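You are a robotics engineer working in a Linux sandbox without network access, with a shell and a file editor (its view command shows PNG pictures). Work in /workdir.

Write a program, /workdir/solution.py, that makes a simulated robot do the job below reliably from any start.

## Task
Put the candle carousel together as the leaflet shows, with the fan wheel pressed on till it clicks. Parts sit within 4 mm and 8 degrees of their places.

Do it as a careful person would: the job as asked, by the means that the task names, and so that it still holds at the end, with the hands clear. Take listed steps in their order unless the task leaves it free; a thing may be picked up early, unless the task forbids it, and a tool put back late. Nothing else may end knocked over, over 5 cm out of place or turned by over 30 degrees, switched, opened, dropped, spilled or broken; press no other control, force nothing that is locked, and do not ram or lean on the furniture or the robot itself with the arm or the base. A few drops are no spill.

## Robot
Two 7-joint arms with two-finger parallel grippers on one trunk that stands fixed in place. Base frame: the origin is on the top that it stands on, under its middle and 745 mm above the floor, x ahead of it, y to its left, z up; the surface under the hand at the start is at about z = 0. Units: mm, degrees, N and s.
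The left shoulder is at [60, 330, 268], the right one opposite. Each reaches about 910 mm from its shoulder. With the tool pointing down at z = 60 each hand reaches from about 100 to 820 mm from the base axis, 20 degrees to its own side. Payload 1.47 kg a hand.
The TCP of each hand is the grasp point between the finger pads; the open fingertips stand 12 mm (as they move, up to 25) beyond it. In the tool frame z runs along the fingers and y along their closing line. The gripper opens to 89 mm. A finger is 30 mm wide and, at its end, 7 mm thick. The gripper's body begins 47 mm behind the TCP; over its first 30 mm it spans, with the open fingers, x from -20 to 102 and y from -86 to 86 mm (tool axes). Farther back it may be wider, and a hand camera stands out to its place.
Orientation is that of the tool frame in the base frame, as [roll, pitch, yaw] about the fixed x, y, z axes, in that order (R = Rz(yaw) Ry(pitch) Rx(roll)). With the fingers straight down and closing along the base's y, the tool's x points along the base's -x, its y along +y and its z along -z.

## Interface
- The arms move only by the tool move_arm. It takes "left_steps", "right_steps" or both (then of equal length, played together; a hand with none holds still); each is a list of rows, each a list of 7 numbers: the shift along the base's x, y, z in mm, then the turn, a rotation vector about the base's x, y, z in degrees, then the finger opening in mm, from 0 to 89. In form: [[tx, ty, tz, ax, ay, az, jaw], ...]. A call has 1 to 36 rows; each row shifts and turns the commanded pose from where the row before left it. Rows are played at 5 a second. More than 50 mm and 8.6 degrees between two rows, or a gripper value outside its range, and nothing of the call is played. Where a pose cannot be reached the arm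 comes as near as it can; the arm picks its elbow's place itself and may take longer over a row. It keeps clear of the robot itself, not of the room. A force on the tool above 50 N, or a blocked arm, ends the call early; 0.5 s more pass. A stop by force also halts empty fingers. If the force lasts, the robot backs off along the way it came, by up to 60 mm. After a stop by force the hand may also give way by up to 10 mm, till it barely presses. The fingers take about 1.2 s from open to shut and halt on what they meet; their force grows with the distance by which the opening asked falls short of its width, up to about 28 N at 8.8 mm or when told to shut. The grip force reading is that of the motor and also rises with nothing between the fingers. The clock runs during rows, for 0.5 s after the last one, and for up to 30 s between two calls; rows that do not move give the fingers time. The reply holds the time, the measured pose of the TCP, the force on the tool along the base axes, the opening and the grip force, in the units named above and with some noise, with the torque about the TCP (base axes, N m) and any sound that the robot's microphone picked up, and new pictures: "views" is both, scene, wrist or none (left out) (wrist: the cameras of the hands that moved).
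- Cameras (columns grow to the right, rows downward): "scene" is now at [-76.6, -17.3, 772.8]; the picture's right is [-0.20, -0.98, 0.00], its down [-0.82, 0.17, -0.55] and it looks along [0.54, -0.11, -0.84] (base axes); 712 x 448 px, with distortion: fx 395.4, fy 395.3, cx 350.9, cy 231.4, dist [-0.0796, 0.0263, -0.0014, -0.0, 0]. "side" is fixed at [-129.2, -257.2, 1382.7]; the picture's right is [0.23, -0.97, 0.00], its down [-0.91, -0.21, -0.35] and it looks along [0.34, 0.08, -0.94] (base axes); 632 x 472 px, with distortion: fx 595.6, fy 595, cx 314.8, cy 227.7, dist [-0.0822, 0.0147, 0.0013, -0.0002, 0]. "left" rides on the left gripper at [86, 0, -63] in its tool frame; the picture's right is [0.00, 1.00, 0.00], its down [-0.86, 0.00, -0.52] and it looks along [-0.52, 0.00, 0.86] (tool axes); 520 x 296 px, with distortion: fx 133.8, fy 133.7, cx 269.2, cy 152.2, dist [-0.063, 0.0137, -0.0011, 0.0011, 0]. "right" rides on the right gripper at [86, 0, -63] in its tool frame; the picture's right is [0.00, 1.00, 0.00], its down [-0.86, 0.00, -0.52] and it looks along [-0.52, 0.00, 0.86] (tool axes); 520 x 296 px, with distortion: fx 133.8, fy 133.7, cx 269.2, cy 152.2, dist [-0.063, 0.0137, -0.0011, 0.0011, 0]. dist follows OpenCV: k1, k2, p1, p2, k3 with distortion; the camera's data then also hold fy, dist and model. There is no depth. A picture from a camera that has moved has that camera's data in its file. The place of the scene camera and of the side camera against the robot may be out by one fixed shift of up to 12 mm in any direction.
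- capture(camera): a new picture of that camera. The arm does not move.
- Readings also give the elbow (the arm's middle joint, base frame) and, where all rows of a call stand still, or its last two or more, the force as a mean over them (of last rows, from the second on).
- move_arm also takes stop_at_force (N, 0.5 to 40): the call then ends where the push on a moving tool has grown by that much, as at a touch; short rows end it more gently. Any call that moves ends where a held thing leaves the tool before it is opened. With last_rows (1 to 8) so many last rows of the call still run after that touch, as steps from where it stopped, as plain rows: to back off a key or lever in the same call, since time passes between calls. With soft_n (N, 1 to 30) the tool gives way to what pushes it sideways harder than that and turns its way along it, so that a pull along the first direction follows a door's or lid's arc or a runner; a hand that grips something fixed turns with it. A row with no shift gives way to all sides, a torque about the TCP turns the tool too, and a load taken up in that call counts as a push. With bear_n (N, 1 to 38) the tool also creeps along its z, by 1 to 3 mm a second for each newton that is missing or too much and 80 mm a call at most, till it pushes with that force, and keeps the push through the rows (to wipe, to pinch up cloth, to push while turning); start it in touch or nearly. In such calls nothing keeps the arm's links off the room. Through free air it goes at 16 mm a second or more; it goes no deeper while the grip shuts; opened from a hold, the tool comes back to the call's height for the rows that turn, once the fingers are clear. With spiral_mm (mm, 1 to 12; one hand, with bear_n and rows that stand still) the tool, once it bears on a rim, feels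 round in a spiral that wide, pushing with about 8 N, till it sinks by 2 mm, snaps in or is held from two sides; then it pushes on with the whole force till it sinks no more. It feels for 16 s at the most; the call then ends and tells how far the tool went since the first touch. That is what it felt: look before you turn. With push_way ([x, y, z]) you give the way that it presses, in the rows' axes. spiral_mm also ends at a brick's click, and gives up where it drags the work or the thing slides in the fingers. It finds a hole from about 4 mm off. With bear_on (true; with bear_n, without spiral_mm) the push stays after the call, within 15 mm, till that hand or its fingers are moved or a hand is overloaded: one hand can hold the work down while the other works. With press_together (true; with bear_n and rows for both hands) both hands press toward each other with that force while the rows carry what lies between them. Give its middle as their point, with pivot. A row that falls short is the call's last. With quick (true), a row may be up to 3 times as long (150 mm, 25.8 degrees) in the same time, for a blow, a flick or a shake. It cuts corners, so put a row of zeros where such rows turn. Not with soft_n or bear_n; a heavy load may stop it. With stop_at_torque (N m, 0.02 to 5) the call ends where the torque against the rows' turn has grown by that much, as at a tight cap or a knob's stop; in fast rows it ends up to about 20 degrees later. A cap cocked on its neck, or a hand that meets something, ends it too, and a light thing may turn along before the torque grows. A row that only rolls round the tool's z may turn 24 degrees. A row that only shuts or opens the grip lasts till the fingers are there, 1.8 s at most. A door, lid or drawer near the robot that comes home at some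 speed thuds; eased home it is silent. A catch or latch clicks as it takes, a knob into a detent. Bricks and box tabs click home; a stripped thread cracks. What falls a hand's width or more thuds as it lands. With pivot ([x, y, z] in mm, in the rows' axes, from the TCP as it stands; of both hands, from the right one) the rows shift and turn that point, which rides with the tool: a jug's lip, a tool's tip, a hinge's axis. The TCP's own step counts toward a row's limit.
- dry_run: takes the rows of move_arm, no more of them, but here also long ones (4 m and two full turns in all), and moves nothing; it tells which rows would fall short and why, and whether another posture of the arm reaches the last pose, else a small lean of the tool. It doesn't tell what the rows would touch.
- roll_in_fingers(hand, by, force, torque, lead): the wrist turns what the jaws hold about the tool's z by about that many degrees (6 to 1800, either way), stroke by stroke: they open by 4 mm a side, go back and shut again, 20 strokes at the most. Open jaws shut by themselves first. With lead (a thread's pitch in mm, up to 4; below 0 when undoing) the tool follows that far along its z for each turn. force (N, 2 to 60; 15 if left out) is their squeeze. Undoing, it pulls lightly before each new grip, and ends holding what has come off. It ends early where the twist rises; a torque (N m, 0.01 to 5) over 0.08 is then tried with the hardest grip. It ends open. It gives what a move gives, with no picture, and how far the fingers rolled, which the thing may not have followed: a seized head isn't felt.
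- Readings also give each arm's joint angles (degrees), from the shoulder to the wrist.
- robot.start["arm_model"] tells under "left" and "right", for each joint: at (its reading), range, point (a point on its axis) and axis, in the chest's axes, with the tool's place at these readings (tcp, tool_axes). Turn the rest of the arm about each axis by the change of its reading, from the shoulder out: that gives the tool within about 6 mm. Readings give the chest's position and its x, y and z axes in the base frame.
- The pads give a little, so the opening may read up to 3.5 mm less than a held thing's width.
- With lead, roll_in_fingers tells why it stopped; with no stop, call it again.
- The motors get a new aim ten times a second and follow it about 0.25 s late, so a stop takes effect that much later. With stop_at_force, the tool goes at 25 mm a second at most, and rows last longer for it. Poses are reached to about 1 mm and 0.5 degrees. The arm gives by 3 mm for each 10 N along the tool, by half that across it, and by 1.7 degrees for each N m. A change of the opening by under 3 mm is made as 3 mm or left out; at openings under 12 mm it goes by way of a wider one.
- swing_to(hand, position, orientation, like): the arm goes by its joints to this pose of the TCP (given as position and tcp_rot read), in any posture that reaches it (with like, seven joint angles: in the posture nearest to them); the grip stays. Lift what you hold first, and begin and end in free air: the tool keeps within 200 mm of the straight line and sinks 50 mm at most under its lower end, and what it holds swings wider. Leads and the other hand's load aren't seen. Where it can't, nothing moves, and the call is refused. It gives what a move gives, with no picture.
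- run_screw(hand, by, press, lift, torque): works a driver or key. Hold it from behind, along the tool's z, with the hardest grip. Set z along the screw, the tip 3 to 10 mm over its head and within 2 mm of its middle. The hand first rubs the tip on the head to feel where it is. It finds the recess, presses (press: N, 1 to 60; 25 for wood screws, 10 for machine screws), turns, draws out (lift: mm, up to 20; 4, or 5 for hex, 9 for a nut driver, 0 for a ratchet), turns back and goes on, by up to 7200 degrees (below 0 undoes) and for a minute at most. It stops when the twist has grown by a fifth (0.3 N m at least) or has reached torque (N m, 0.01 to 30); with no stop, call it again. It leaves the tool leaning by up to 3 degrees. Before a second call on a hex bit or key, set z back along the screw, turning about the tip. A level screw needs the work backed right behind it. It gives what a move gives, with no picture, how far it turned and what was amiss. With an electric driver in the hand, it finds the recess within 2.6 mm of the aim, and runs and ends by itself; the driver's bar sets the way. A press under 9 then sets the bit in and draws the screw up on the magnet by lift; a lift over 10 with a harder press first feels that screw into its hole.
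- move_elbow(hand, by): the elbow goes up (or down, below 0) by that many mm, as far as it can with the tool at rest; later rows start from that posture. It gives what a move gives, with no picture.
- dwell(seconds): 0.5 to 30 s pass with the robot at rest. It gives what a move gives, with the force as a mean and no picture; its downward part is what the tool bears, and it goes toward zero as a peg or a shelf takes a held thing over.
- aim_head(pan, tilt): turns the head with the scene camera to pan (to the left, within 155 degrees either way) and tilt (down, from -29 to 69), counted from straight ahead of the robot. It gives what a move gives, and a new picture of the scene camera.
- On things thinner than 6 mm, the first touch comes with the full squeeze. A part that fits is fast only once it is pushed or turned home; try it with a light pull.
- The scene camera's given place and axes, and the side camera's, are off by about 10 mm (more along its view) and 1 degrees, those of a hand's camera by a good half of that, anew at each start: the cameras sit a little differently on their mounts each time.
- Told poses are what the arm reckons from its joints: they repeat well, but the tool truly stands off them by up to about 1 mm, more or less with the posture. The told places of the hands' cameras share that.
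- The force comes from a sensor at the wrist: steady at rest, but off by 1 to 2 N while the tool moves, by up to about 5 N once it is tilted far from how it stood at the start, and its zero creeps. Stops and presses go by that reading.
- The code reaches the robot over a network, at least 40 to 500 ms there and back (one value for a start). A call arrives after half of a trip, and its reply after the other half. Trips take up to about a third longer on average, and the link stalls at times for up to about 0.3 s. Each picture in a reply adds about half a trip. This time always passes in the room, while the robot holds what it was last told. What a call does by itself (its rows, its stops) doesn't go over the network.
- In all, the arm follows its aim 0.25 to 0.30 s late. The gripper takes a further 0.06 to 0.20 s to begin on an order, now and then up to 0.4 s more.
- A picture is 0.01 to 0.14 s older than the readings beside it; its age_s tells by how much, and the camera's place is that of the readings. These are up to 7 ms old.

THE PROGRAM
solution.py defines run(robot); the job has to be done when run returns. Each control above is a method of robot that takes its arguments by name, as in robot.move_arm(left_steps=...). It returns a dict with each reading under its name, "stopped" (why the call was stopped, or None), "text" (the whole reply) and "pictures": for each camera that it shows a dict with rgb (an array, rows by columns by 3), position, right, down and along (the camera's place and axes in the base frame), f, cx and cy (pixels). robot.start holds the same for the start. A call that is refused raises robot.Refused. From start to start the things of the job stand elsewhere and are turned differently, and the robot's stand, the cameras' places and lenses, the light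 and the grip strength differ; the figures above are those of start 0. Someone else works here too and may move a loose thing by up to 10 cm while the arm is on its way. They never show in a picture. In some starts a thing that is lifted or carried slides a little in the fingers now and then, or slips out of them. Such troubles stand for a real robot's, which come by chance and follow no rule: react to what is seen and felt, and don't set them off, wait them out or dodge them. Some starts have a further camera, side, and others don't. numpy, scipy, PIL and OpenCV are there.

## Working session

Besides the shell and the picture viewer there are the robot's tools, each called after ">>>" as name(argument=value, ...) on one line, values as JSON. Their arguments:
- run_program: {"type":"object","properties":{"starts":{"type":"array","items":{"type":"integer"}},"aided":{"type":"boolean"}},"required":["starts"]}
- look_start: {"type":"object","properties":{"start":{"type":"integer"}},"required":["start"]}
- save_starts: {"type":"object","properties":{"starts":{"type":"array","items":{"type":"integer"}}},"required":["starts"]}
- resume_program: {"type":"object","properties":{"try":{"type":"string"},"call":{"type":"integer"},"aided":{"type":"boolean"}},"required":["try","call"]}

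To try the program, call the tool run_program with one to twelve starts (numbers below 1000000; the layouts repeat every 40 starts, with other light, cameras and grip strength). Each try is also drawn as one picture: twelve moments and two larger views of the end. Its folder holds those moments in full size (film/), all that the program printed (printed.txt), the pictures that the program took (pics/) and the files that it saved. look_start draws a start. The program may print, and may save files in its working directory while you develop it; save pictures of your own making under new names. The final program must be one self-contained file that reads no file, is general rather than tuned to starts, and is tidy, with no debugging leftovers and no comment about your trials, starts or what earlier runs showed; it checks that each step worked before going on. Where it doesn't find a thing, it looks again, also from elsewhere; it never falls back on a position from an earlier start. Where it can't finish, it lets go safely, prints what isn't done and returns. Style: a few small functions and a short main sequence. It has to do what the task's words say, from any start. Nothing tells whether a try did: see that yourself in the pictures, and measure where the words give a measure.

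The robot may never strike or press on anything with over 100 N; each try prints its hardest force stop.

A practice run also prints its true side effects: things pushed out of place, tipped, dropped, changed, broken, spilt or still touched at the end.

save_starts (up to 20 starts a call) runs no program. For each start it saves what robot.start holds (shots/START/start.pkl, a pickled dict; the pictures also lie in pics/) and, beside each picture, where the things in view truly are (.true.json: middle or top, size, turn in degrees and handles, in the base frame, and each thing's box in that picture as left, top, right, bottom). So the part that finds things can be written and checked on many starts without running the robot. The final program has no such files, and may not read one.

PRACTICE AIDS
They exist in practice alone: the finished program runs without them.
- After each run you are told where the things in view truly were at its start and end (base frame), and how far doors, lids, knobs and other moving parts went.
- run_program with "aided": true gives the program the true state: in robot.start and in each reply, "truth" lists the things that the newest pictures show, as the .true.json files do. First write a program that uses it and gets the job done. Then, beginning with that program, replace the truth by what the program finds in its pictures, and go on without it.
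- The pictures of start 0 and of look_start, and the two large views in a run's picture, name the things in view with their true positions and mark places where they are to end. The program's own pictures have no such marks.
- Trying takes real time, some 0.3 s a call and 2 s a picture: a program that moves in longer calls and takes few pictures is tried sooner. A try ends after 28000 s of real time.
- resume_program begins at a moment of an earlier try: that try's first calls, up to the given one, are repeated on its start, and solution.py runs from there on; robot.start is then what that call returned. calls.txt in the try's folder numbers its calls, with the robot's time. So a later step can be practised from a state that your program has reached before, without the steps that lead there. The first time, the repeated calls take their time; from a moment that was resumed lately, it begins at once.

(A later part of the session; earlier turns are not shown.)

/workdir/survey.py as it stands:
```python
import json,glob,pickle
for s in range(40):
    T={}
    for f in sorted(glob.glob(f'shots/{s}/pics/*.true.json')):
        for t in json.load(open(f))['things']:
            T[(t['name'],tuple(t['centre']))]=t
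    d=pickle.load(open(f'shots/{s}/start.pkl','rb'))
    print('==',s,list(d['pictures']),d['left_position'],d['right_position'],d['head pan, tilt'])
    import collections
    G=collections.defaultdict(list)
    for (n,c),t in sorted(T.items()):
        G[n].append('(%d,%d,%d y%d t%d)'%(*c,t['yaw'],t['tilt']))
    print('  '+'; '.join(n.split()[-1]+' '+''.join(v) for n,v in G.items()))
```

View /workdir/v/m.png

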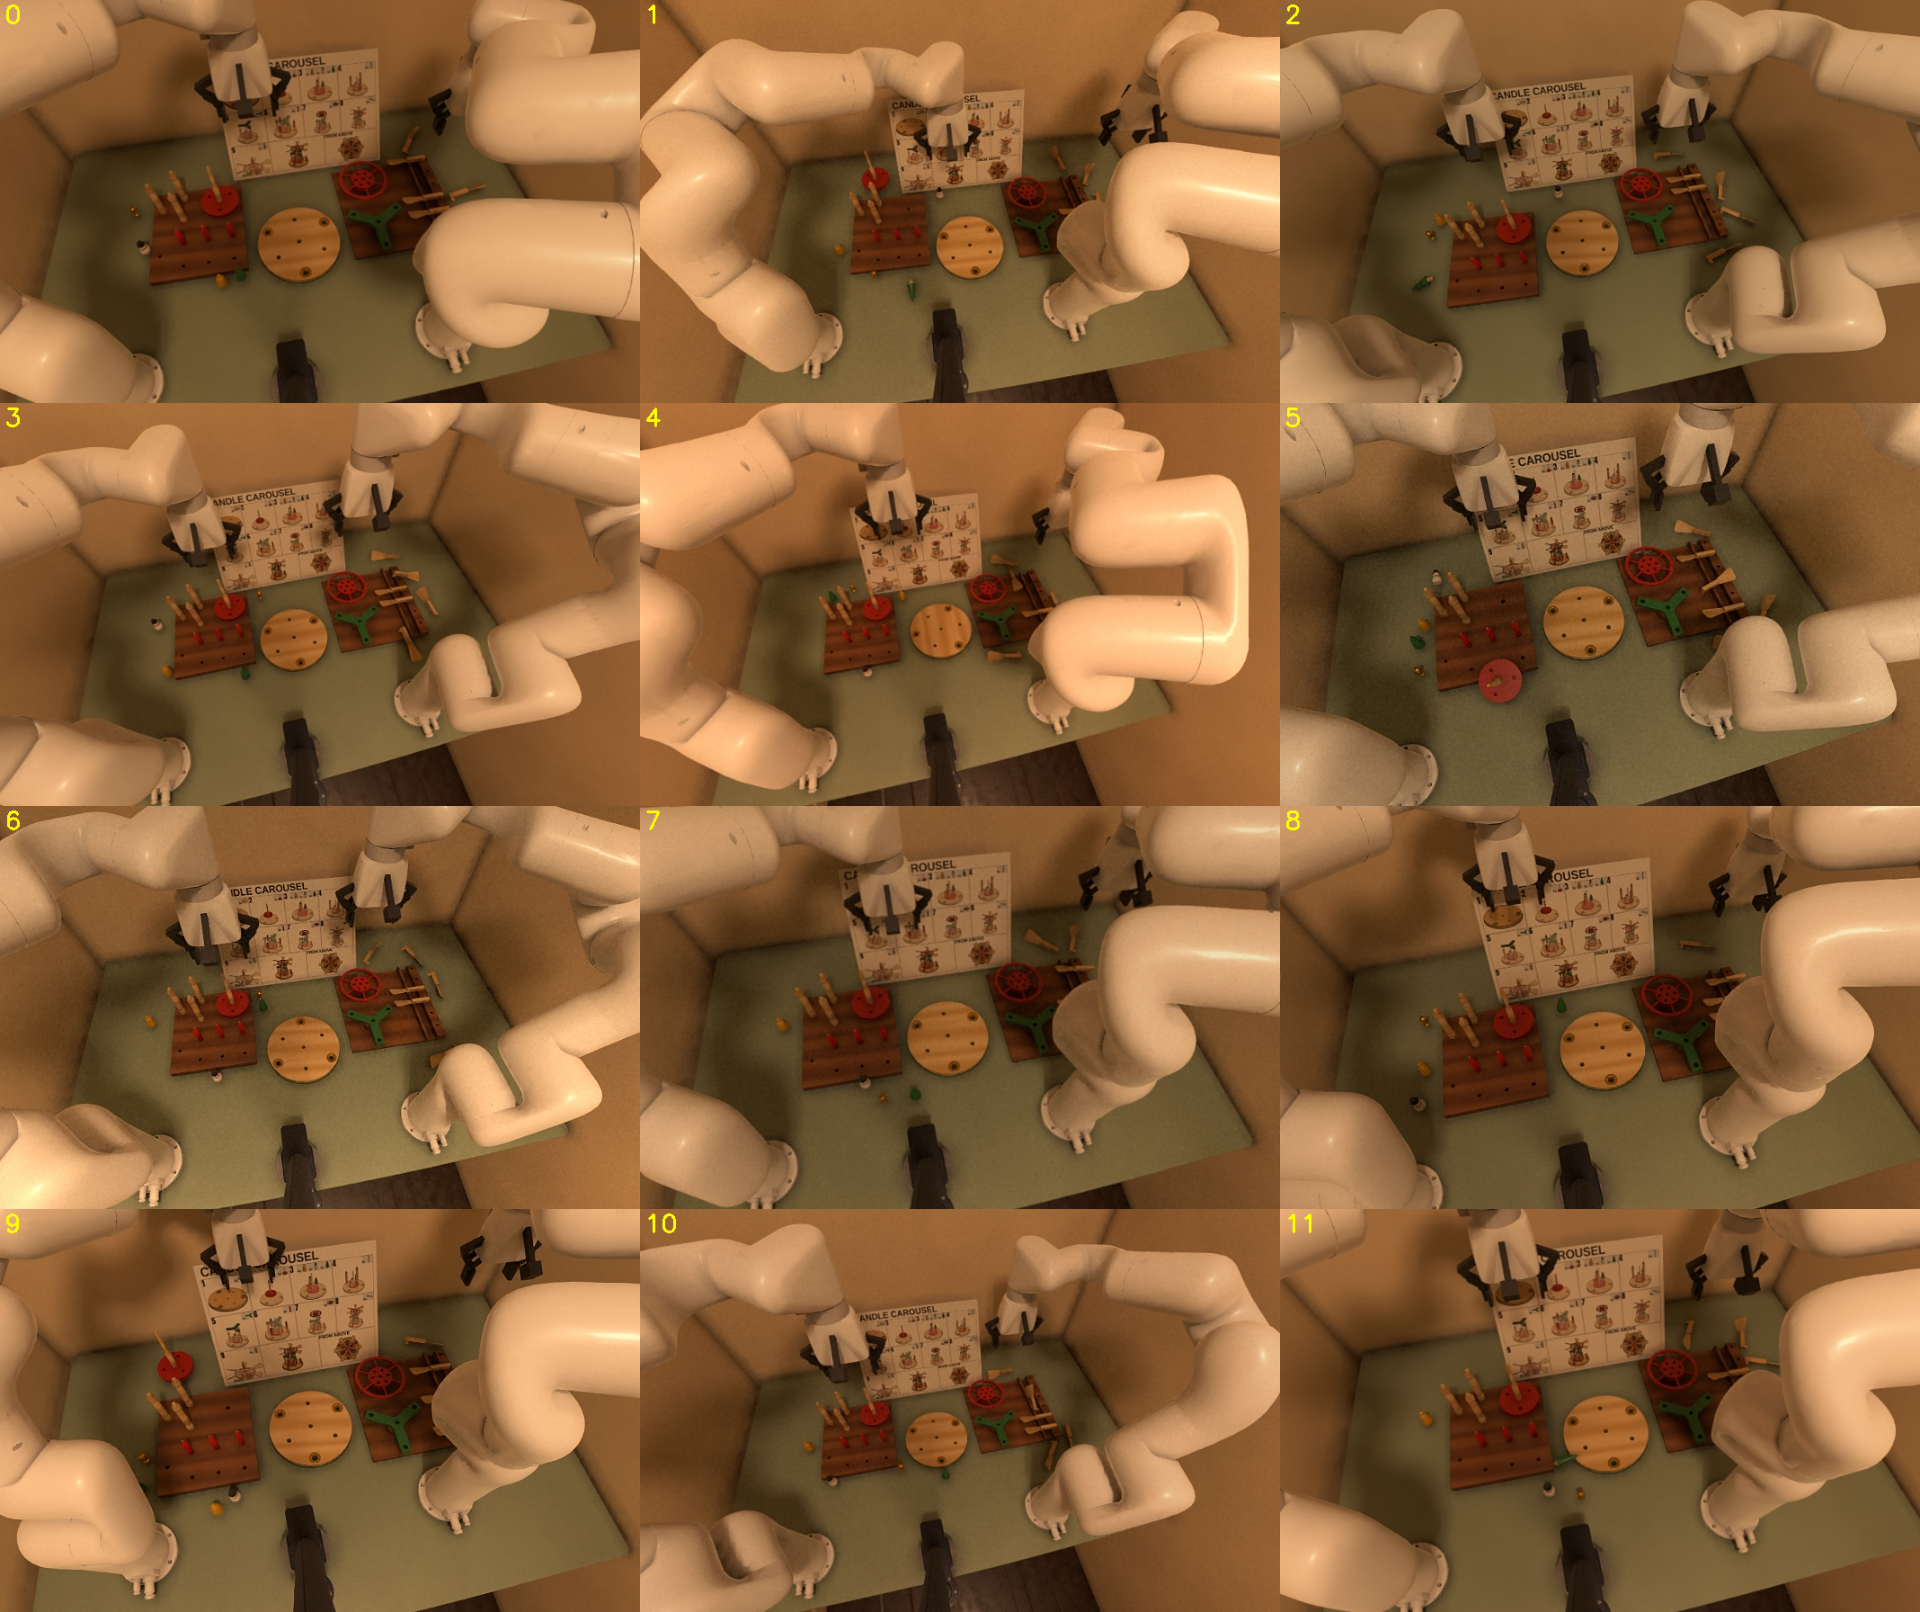

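```bash
cd /workdir; python3 survey.py | tail -38 | grep -v "^==" | sed -e 's/candle.*turntable/turntable/' -e 's/post [^;]*;//' | cat -n | sed 's/^ *//' ; python3 survey.py | grep "^==" | grep -v side
```

```text
1	  base (345,-60,9 y-90 t0); vane (206,-440,11 y72 t90)(300,-398,29 y91 t0)(344,-397,29 y91 t0)(440,-506,9 y-4 t75); piece (299,-249,31 y-29 t0); turntable (470,130,87 y-90 t0);  bell (478,330,25 y-133 t0); fir (487,48,31 y84 t0); snowman (271,318,28 y167 t0)
2	  base (332,-64,9 y-91 t0); vane (199,-292,9 y101 t75)(432,-402,29 y90 t0)(447,-507,9 y151 t75)(574,-462,9 y-99 t75); piece (347,-253,31 y-30 t0); turntable (645,263,80 y115 t0);  bell (204,99,25 y-104 t0); fir (473,13,31 y92 t0); snowman (358,382,28 y-162 t0)
3	  base (321,-44,9 y-91 t0); vane (208,-475,8 y-124 t58)(282,-398,29 y90 t0)(352,-528,9 y-124 t75)(414,-397,29 y90 t0); piece (329,-248,31 y-30 t0); turntable (470,130,87 y-90 t0);  bell (578,284,25 y-136 t0); fir (505,-119,31 y60 t0); snowman (229,148,28 y153 t0)
4	  base (300,-97,9 y-90 t0); vane (204,-553,11 y-1 t171)(294,-452,29 y90 t0)(338,-452,29 y90 t0)(382,-452,29 y90 t0); piece (297,-303,31 y-30 t0); turntable (420,80,87 y-90 t0);  bell (207,183,25 y66 t0); fir (224,281,31 y100 t0); snowman (188,115,28 y54 t0)
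5	  base (362,-115,9 y-91 t0); vane (201,-489,9 y-158 t75)(300,-452,29 y90 t0)(344,-452,29 y90 t0)(617,-485,9 y-23 t75); piece (347,-303,31 y-30 t0); turntable (227,61,76 y98 t20);  bell (269,294,10 y163 t100); fir (325,322,31 y17 t0); snowman (229,216,28 y-65 t0)
6	  base (345,-10,9 y-90 t0); vane (235,-371,29 y82 t0)(279,-378,29 y82 t0)(322,-384,29 y82 t0)(366,-390,29 y82 t0); piece (303,-230,31 y-38 t0); turntable (470,180,87 y-90 t0);  bell (207,-32,25 y55 t0); fir (219,234,31 y-53 t0); snowman (475,392,28 y31 t0)
7	  base (336,-55,9 y-88 t0); vane (206,-423,9 y125 t75)(309,-526,9 y-93 t75)(426,-502,9 y157 t75)(432,-402,29 y90 t0); piece (347,-253,31 y-30 t0); turntable (454,126,87 y-91 t0);  bell (403,351,10 y-147 t100); fir (273,331,31 y-102 t0); snowman (417,377,28 y99 t0)
8	  base (297,-52,9 y-88 t0); vane (207,-404,9 y106 t75)(282,-395,29 y90 t0)(326,-395,29 y90 t0)(518,-440,29 y-80 t0); piece (329,-246,31 y-30 t0); turntable (385,372,76 y100 t20);  bell (255,88,25 y-8 t0); fir (213,208,31 y-137 t0); snowman (259,156,28 y112 t0)
9	  base (355,-59,9 y90 t0); vane (203,-387,9 y158 t75)(245,-470,9 y136 t75)(388,-402,29 y90 t0)(478,-508,9 y-6 t75); piece (347,-253,31 y-30 t0); turntable (470,130,87 y-90 t0);  bell (250,306,25 y-30 t0); fir (211,65,10 y-116 t98); snowman (316,357,28 y164 t0)
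10	  base (323,-57,9 y-90 t0); vane (150,-485,9 y78 t75)(203,-415,29 y89 t0)(247,-415,29 y89 t0)(291,-415,29 y89 t0); piece (251,-266,31 y-31 t0); turntable (451,125,87 y-94 t0);  bell (292,352,25 y-85 t0); fir (249,290,31 y-159 t0); snowman (340,326,28 y137 t0)
11	  base (390,-54,9 y-84 t0); vane (241,-473,6 y-101 t30)(300,-402,29 y90 t0)(387,-511,9 y-167 t75)(388,-402,29 y90 t0); piece (347,-253,31 y-30 t0); turntable (470,130,87 y-90 t0);  bell (228,294,25 y97 t0); fir (278,366,10 y153 t98); snowman (236,173,28 y-7 t0)
12	  base (345,-60,9 y-90 t0); vane (205,-451,9 y-103 t65)(250,-484,11 y112 t171)(366,-528,9 y-98 t75)(388,-402,29 y90 t0); piece (347,-253,31 y-30 t0); turntable (461,116,87 y-94 t0);  bell (223,245,25 y-15 t0); fir (208,173,10 y91 t98); snowman (311,372,28 y-149 t0)
13	  base (334,-113,9 y-93 t0); vane (253,-414,19 y10 t171)(284,-563,9 y-33 t75)(462,-148,11 y79 t171)(582,-479,9 y-26 t75); piece (261,-301,31 y-29 t0); turntable (420,80,87 y-90 t0);  bell (239,292,25 y123 t0); fir (150,-89,31 y24 t0); snowman (491,255,28 y-91 t0)
14	  base (331,-55,9 y-92 t0); vane (181,-487,11 y102 t90)(257,-391,29 y91 t0)(345,-528,9 y-114 t75)(345,-389,29 y91 t0); piece (257,-242,31 y-29 t0); turntable (420,130,87 y-90 t0);  bell (332,370,25 y-51 t0); fir (522,220,31 y0 t0); snowman (204,145,28 y-118 t0)
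15	  base (388,-70,9 y-91 t0); vane (205,-368,9 y-98 t75)(344,-402,29 y90 t0)(383,-501,9 y-179 t75)(592,-376,9 y52 t75); piece (347,-253,31 y-30 t0); turntable (468,128,87 y-91 t0);  bell (543,315,25 y-122 t0); fir (226,242,31 y-54 t0); snowman (372,375,11 y-174 t97)
16	  base (367,-66,9 y-92 t0); vane (300,-402,29 y90 t0)(335,-524,9 y-143 t75)(344,-402,29 y90 t0)(616,-380,9 y-47 t75); piece (347,-253,31 y-30 t0); turntable (176,111,80 y69 t0);  bell (349,327,25 y-125 t0); fir (512,11,31 y-77 t0); snowman (503,347,28 y107 t0)
17	  base (314,-67,9 y-90 t0); vane (192,-398,9 y138 t75)(257,-501,9 y153 t75)(344,-402,29 y90 t0)(388,-402,29 y90 t0); piece (347,-253,31 y-30 t0); turntable (326,400,80 y10 t0);  bell (487,357,25 y-20 t0); fir (553,254,31 y160 t0); snowman (206,121,28 y-172 t0)
18	  base (363,-58,9 y-84 t0); vane (193,-451,9 y-129 t75)(300,-402,29 y90 t0)(368,-524,9 y-140 t75)(457,-388,17 y-16 t75); piece (347,-253,31 y-30 t0); turntable (470,130,87 y-90 t0);  bell (201,52,25 y-152 t0); fir (278,329,31 y92 t0); snowman (252,106,28 y-159 t0)
19	  base (346,-61,9 y-96 t0); vane (213,-399,9 y-108 t75)(344,-402,29 y90 t0)(396,-506,9 y-177 t75)(432,-402,29 y90 t0); piece (347,-253,31 y-30 t0); turntable (470,130,87 y-90 t0);  bell (298,358,25 y-177 t0); fir (248,323,31 y102 t0); snowman (443,370,28 y33 t0)
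```

```bash
cd /workdir; python3 -c "
import pickle,cv2,numpy as np
ims=[]
for s in [2,5,8,9]:
    d=pickle.load(open(f'shots/{s}/start.pkl','rb'))
    im=d['pictures']['scene']['rgb'][:,:,::-1].copy()
    ims.append(cv2.resize(im[20:330,100:560],None,fx=2,fy=2,interpolation=cv2.INTER_CUBIC))
cv2.imwrite('v/m.png',np.vstack([np.hstack(ims[i*2:i*2+2]) for i in range(2)]))
"
```

```text
(no output)
```

View /workdir/v/m.png

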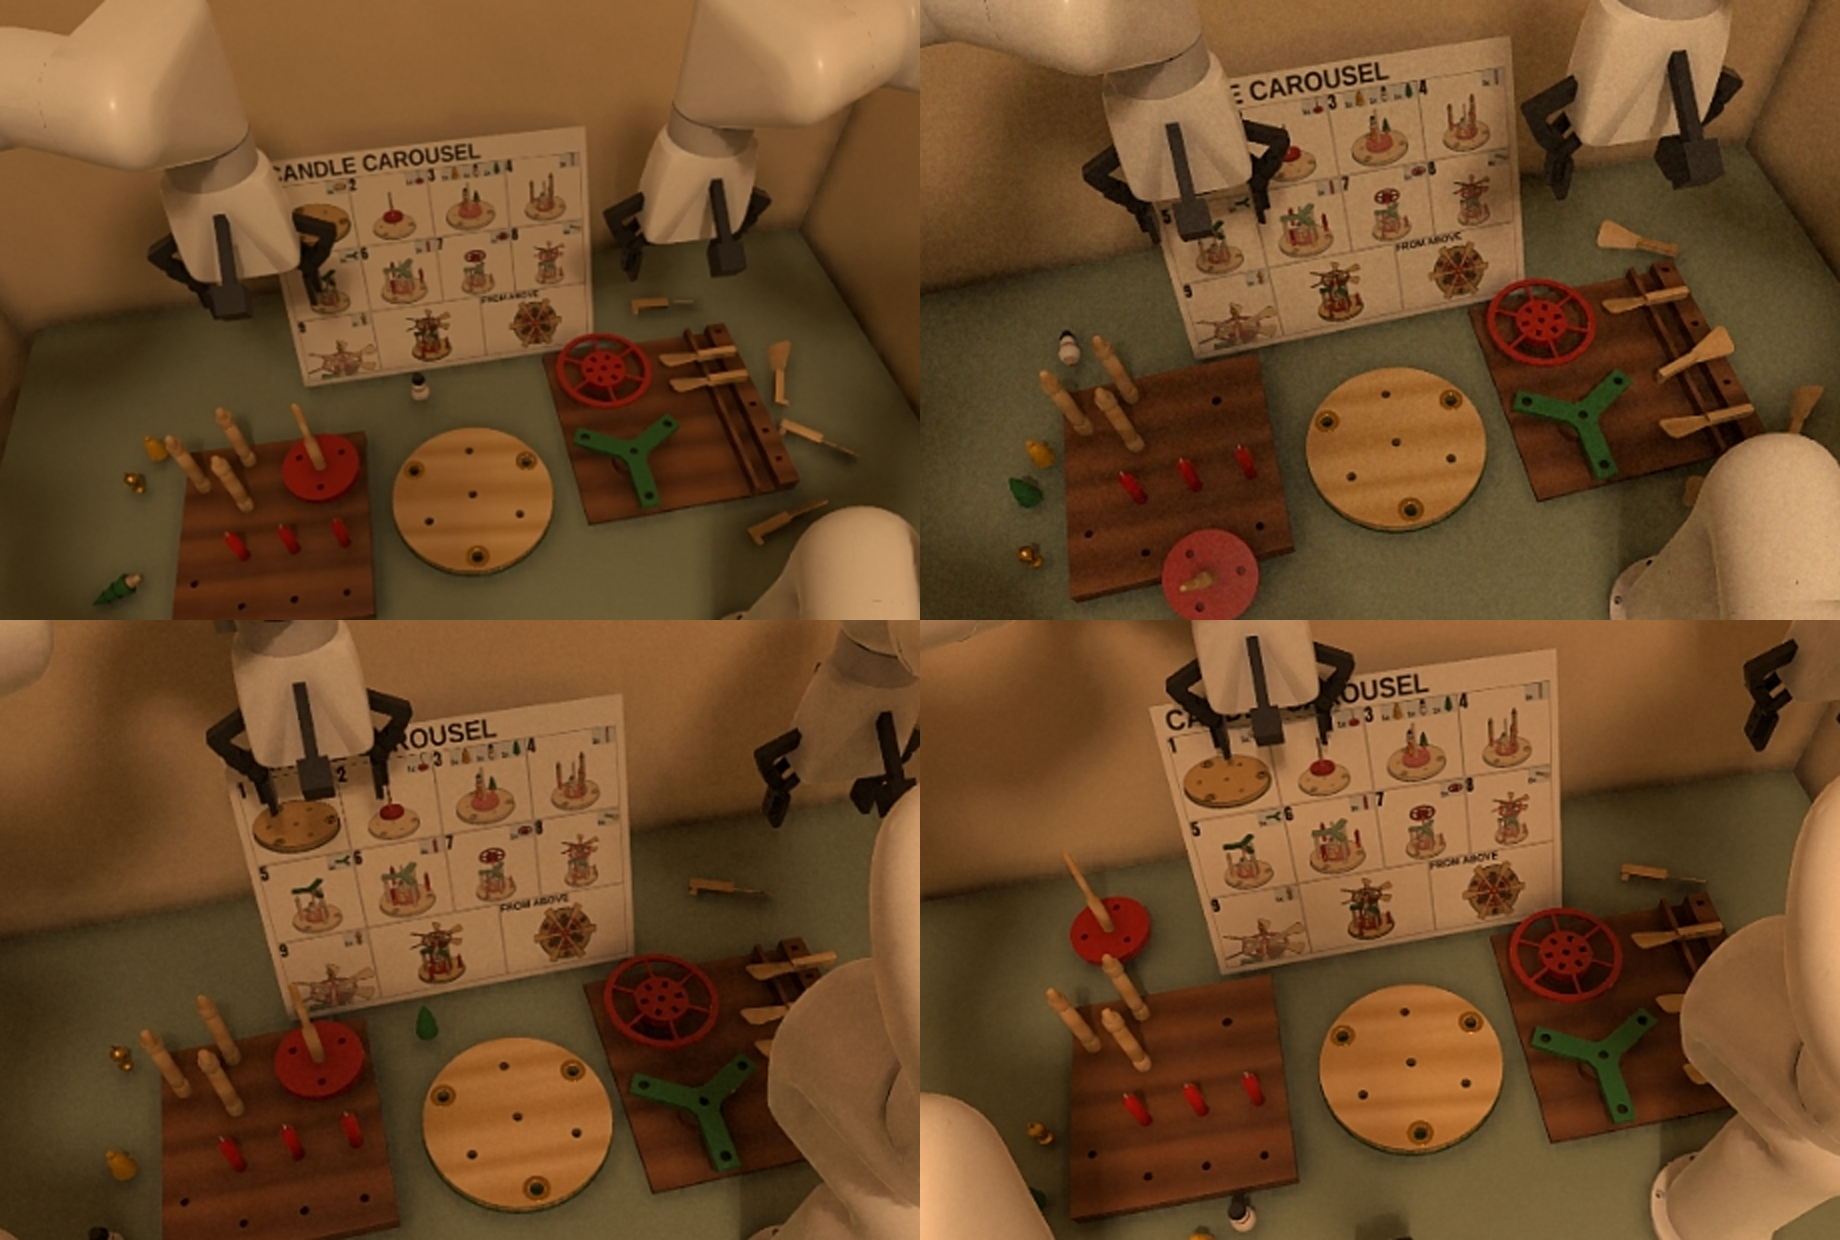

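```bash
cd /workdir; cat > geo.py <<'E'
import numpy as np, cv2, json, pickle
def cam_json(f):
    d=json.load(open(f.replace('.png','.json')))
    d={k:(np.array(v) if isinstance(v,list) else v) for k,v in d.items()}
    d['rgb']=cv2.imread(f)[:,:,::-1].copy()
    return d
def K(c): return np.array([[c['f'],0,c['cx']],[0,c['fy'],c['cy']],[0,0,1.]])
def Rm(c): return np.array([c['right'],c['down'],c['along']])
def ray(c,uv):
    uv=np.array(uv,float).reshape(-1,1,2)
    n=cv2.undistortPointsIter(uv,K(c),np.array(c['dist']),None,None,(3,50,1e-9)).reshape(-1,2)
    d=np.c_[n,np.ones(len(n))]@Rm(c)
    return d/np.linalg.norm(d,axis=1)[:,None]
def onz(c,uv,z):
    d=ray(c,uv); return c['position']+d*((z-c['position'][2])/d[:,2])[:,None]
def proj(c,P):
    P=(np.array(P,float).reshape(-1,3)-c['position'])@Rm(c).T
    x,y=P[:,0]/P[:,2],P[:,1]/P[:,2]; k1,k2,p1,p2,k3=c['dist']; r=x*x+y*y; s=1+k1*r+k2*r*r
    return np.c_[c['f']*(x*s+2*p1*x*y+p2*(r+2*x*x))+c['cx'],c['fy']*(y*s+p1*(r+2*y*y)+2*p2*x*y)+c['cy']]
def tri(obs):
    A=np.zeros((3,3));b=np.zeros(3)
    for c,uv in obs:
        d=ray(c,uv)[0];M=np.eye(3)-np.outer(d,d);A+=M;b+=M@c['position']
    return np.linalg.solve(A,b)
E
python3 -c "
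from geo import *
d=pickle.load(open('shots/0/start.pkl','rb'))['pictures']
print(onz(d['scene'],[(262,200),(423,180)],0))
print(tri([(d['scene'],(421,54)),(d['side'],(420,68))]))
print(tri([(d['scene'],(423,180)),(d['side'],(402,174))]))
print(onz(d['scene'],[(80,175),(530,125),(680,385),(40,300)],0))
print(onz(d['side'],[(85,55),(535,140),(500,448),(60,350)],0))
"
```

```text
[[ 555.16097125   76.67551807    0.        ]
 [ 536.34670949 -333.09113294    0.        ]]
[ 679.14099302 -316.98977143  278.40738516]
[ 562.49566928 -333.49214507  -15.90709011]
[[ 7.42594341e+02  5.53769156e+02  0.00000000e+00]
 [ 6.75716675e+02 -7.04912733e+02  0.00000000e+00]
 [-6.08591132e+01 -6.73546338e+02  0.00000000e+00]
 [ 3.80781040e+02  5.80979802e+02 -1.13686838e-13]]
[[ 734.61455932  614.52030618    0.        ]
 [ 748.09955037 -653.77387393    0.        ]
 [ -41.34115507 -657.54493669    0.        ]
 [ -60.48881488  370.88937328    0.        ]]
```

```bash
cd /workdir; cat > base0.py <<'E'
import numpy as np, cv2, pickle
from scipy.spatial.transform import Rotation as Rot
DOWN=np.diag([-1.,1,-1])
def rz(a): return Rot.from_euler('z',a,degrees=True).as_matrix()
def ry(a): return Rot.from_euler('y',a,degrees=True).as_matrix()
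def rx(a): return Rot.from_euler('x',a,degrees=True).as_matrix()
CAM=np.array([86.,0,-63]); ALONG=np.array([-.518,0,.855])
class Arm:
    def __init__(s,robot,side):
        s.r,s.side=robot,side; s.read(robot.start); s.jaw=s.width
    def read(s,rep):
        s.rep=rep; s.p=np.array(rep[s.side+'_position'],float)
        s.R=Rot.from_euler('xyz',rep[s.side+'_tcp_rot'],degrees=True).as_matrix()
        s.width=rep[s.side+'_gripper_width']; s.F=np.array(rep[s.side+'_wrist_force'])
    def go(s,p,R=None,jaw=None,step=45,**kw):
        R=s.R if R is None else R
        if jaw is not None: s.jaw=jaw
        d=np.array(p,float)-s.p; a=Rot.from_matrix(R@s.R.T).as_rotvec(degrees=True)
        n=int(max(1,np.ceil(np.linalg.norm(d)/step),np.ceil(np.linalg.norm(a)/8)))
        rows=[[*map(float,d/n),*map(float,a/n),float(min(89,s.jaw))]]*n
        rep=s.r.move_arm(**{s.side+'_steps':rows},**kw); s.read(rep)
        if rep['stopped'] or np.linalg.norm(s.p-p)>3: print('GO',s.side,np.round(p),s.p,rep['stopped'])
        return rep
    def view(s,target,dist,yaw=0,pitch=0):
        R=rz(yaw)@ry(-pitch)@DOWN
        p=np.array(target,float)-dist*R@ALONG-R@CAM
        return s.go(p,R,views='wrist')
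E
cat > e1.py <<'E'
def run(robot):
    L,R=Arm(robot,'left'),Arm(robot,'right')
    rep=L.go([330,330,300],DOWN,views='both'); print(rep['text']); print(rep.keys())
    rep=R.go([330,-450,300],DOWN,views='both')
    print(robot.aim_head(pan=-8,tilt=45)['text'])
    print(robot.capture(camera='scene')['text'])
    n=np.array([-.92,0,.39])
    L.go([400,30,330],DOWN)
    for y,z in [(20,220),(-80,220),(-80,130),(20,130)]:
        L.view([550+z*.45,y,z],155,0,10)
    L.go([400,30,330],DOWN)
    L.go([330,330,300],DOWN)
    R.go([400,-280,330],DOWN)
    for y,z in [(-180,220),(-280,220),(-280,130),(-180,130)]:
        R.view([550+z*.45,y,z],155,0,10)
    R.go([400,-280,330],DOWN)
    for y,z in [(-270,60),(-130,60),(0,60)]:
        R.view([550+z*.45,y,z],165,0,5)
    R.go([400,-280,330],DOWN)
    print(R.rep['text'])
E
cat base0.py e1.py > solution.py
```

```text
(no output)
```

>>> run_program(starts=[0], aided=true)

```text
start 0: the program ran to its end; ended at 47 s after 21 calls; force stops 0; side effects: none; picture: runs/004_start0/film.png
truly, at the start (base frame, mm): carousel base middle [324.0, -53.0, 9.0], turned -88.0 degrees; red turntable middle [470.0, 130.0, 87.0], turned -90.0 degrees; wooden fir middle [259.0, 93.0, 31.0], turned -85.0 degrees; wooden snowman middle [365.0, 319.0, 28.0], turned -110.0 degrees; wooden bell middle [254.0, 138.0, 25.0], turned -90.0 degrees; turned post middle [500.0, 225.0, 71.0], turned -90.0 degrees; red candle middle [368.0, 105.0, 41.0], turned -90.0 degrees; turned post middle [470.0, 280.0, 71.0], turned -90.0 degrees; red candle middle [368.0, 165.0, 41.0], turned -90.0 degrees; turned post middle [435.0, 225.0, 71.0], turned -90.0 degrees; red candle middle [368.0, 225.0, 41.0], turned -90.0 degrees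; green crown piece middle [340.0, -242.0, 31.0], turned -29.0 degrees; fan vane middle [397.0, -528.0, 9.0], turned -81.0 degrees; fan vane middle [340.0, -391.0, 29.0], turned 91.0 degrees; fan vane middle [384.0, -390.0, 29.0], turned 91.0 degrees; fan vane middle [608.0, -436.0, 9.0], turned -36.0 degrees
truly, at the end (base frame, mm): carousel base middle [324.0, -53.0, 9.0], turned -88.0 degrees; red turntable middle [470.0, 130.0, 87.0], turned -90.0 degrees; wooden fir middle [259.0, 93.0, 31.0], turned -85.0 degrees; wooden snowman middle [365.0, 319.0, 28.0], turned -110.0 degrees; wooden bell middle [254.0, 138.0, 25.0], turned -90.0 degrees; turned post middle [500.0, 225.0, 71.0], turned -90.0 degrees; red candle middle [368.0, 105.0, 41.0], turned -90.0 degrees; turned post middle [470.0, 280.0, 71.0], turned -90.0 degrees; red candle middle [368.0, 165.0, 41.0], turned -90.0 degrees; turned post middle [435.0, 225.0, 71.0], turned -90.0 degrees; red candle middle [368.0, 225.0, 41.0], turned -90.0 degrees; green crown piece middle [340.0, -242.0, 31.0], turned -29.0 degrees; fan vane middle [397.0, -528.0, 9.0], turned -81.0 degrees; fan vane middle [340.0, -391.0, 29.0], turned 91.0 degrees; fan vane middle [384.0, -390.0, 29.0], turned 91.0 degrees; fan vane middle [608.0, -436.0, 9.0], turned -36.0 degrees
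-402.5, 289.1]
right_tcp_rot: [180.0, 0.0, 180.0]
right_wrist_force: [-0.1, 0.0, -0.1]
right_moment: [0.0, -0.02, 0.0]
right_gripper_width: 88.9
right_gripper_force: 0.1
right_joint angles: [-56.8, -36.3, 34.1, 133.0, 19.8, 78.9, 147.9]
right_elbow: [8.8, -198.1, 530.0]
left joints allow a turn about the tool's z of: [90.0, -360.0]
chest position: [0.1, -0.1, 267.9]
chest axes: [[1.0, 0.0, 0.0], [0.0, 1.0, 0.0], [0.0, 0.0, 1.0]]
head pan, tilt: [-11.7, 56.7]
dict_keys(['stopped', 'text', 'clock', 'left_position', 'left_tcp_rot', 'left_wrist_force', 'left_moment', 'left_gripper_width', 'left_gripper_force', 'left_joint angles', 'left_elbow', 'right_position', 'right_tcp_rot', 'right_wrist_force', 'right_moment', 'right_gripper_width', 'right_gripper_force', 'right_joint angles', 'right_elbow', "left joints allow a turn about the tool's z of", 'chest position', 'chest axes', 'head pan, tilt', 'truth', 'pictures'])
clock: 6.6
left_position: [329.9, 329.9, 300.2]
left_tcp_rot: [180.0, 0.0, -180.0]
left_wrist_force: [-0.5, -0.1, 0.0]
left_moment: [0.01, -0.08, 0.0]
left_gripper_width: 88.9
left_gripper_force: 0.0
left_joint angles: [21.1, -43.7, -14.8, 140.2, -10.3, 82.6, -168.4]
left_elbow: [-90.0, 401.9, 514.9]
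right_position: [330.3, -449.9, 300.0]
right_tcp_rot: [180.0, 0.0, -180.0]
right_wrist_force: [0.0, 0.2, -0.2]
right_moment: [-0.03, 0.0, 0.0]
right_gripper_width: 88.9
right_gripper_force: 0.1
right_joint angles: [-57.8, -41.0, 24.5, 136.6, 15.9, 82.0, 138.9]
right_elbow: [-5.0, -185.9, 521.0]
chest position: [0.1, -0.1, 267.9]
chest axes: [[1.0, 0.0, 0.0], [0.0, 1.0, 0.0], [0.0, 0.0, 1.0]]
head pan, tilt: [-8.1, 44.9]
taken
GO left [643. -80. 289.] [642.6 -71.4 287.2] None
clock: 47.0
left_position: [330.5, 329.1, 299.9]
left_tcp_rot: [-180.0, -0.2, 180.0]
left_wrist_force: [-0.4, 0.0, -0.2]
left_moment: [0.01, -0.06, 0.01]
left_gripper_width: 88.9
left_gripper_force: 0.1
left_joint angles: [27.7, -44.7, -19.2, 139.8, -13.4, 83.6, -164.5]
left_elbow: [-83.1, 425.1, 511.0]
right_position: [399.6, -278.6, 329.5]
right_tcp_rot: [179.8, 0.0, 179.8]
right_wrist_force: [0.1, 0.1, 0.0]
right_moment: [-0.01, 0.02, 0.0]
right_gripper_width: 88.9
right_gripper_force: 0.1
right_joint angles: [-83.7, -66.4, 48.7, 120.4, 46.8, 108.7, 139.7]
right_elbow: [70.9, -73.1, 416.9]
right joints allow a turn about the tool's z of: [60.0, -360.0]
chest position: [0.1, -0.1, 267.9]
chest axes: [[1.0, 0.0, 0.0], [0.0, 1.0, 0.0], [0.0, 0.0, 1.0]]
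head pan, tilt: [-8.1, 44.9]
```

```bash
cd /workdir; ls runs/004_start0 runs/004_start0/pics | grep -v json; cat runs/004_start0/calls.txt | cut -c1-200 | head -30; cat > mont.py <<'E'
import sys,cv2,numpy as np
# mont.py out cols scale [--rot] [--crop x0,y0,x1,y1] files
a=sys.argv[1:]; out,cols,sc=a[0],int(a[1]),float(a[2]); a=a[3:]
rot=False;crop=None;gain=1
while a[0].startswith('--'):
    if a[0]=='--rot': rot=True;a=a[1:]
    elif a[0]=='--crop': crop=list(map(int,a[1].split(',')));a=a[2:]
    elif a[0]=='--gain': gain=float(a[1]);a=a[2:]
ims=[]
for f in a:
    im=cv2.imread(f)
    if crop: im=im[crop[1]:crop[3],crop[0]:crop[2]]
    if rot: im=im[::-1,::-1]
    im=np.clip(im*gain,0,255).astype(np.uint8)
    im=cv2.resize(im,None,fx=sc,fy=sc,interpolation=cv2.INTER_CUBIC)
    cv2.putText(im,f.split('/')[-1][:-4],(4,16),0,.55,(0,255,255),1)
    ims.append(im)
h=max(i.shape[0] for i in ims);w=max(i.shape[1] for i in ims)
rows=-(-len(ims)//cols);M=np.zeros((rows*h,cols*w,3),np.uint8)
for k,i in enumerate(ims): M[k//cols*h:k//cols*h+i.shape[0],k%cols*w:k%cols*w+i.shape[1]]=i
cv2.imwrite(out,M)
E
```

```text
runs/004_start0:
calls.txt
film
film.png
pics
printed.txt
solution.py

runs/004_start0/pics:
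000_left.png
000_right.png
000_scene.png
000_side.png
001_left.png
001_scene.png
002_right.png
002_scene.png
003_scene.png
004_scene.png
006_left.png
008_left.png
009_left.png
010_left.png
016_right.png
017_right.png
019_right.png
020_right.png
023_right.png
024_right.png
025_right.png
1 3.2 s move_arm
2 4.8 s move_arm
3 6.6 s aim_head
4 7.1 s capture
5 10.4 s move_arm
6 13.3 s move_arm
7 15.9 s move_arm
8 17.7 s move_arm
9 19.4 s move_arm
10 21.8 s move_arm
11 24.9 s move_arm
12 27.0 s move_arm
13 29.1 s move_arm
14 30.9 s move_arm
15 32.5 s move_arm
16 34.2 s move_arm
17 36.5 s move_arm
18 38.7 s move_arm
19 40.6 s move_arm
20 43.1 s move_arm
21 47.0 s move_arm
```

```bash
cd /workdir; P=runs/004_start0/pics; python3 mont.py v/m.png 2 1.9 --rot --gain 1.4 $P/006_left.png $P/008_left.png $P/009_left.png $P/010_left.png $P/016_right.png $P/017_right.png; python3 mont.py v/m2.png 2 1.9 --rot --gain 1.4 $P/019_right.png $P/020_right.png $P/023_right.png $P/024_right.png $P/025_right.png $P/003_scene.png
```

```text
(no output)
```

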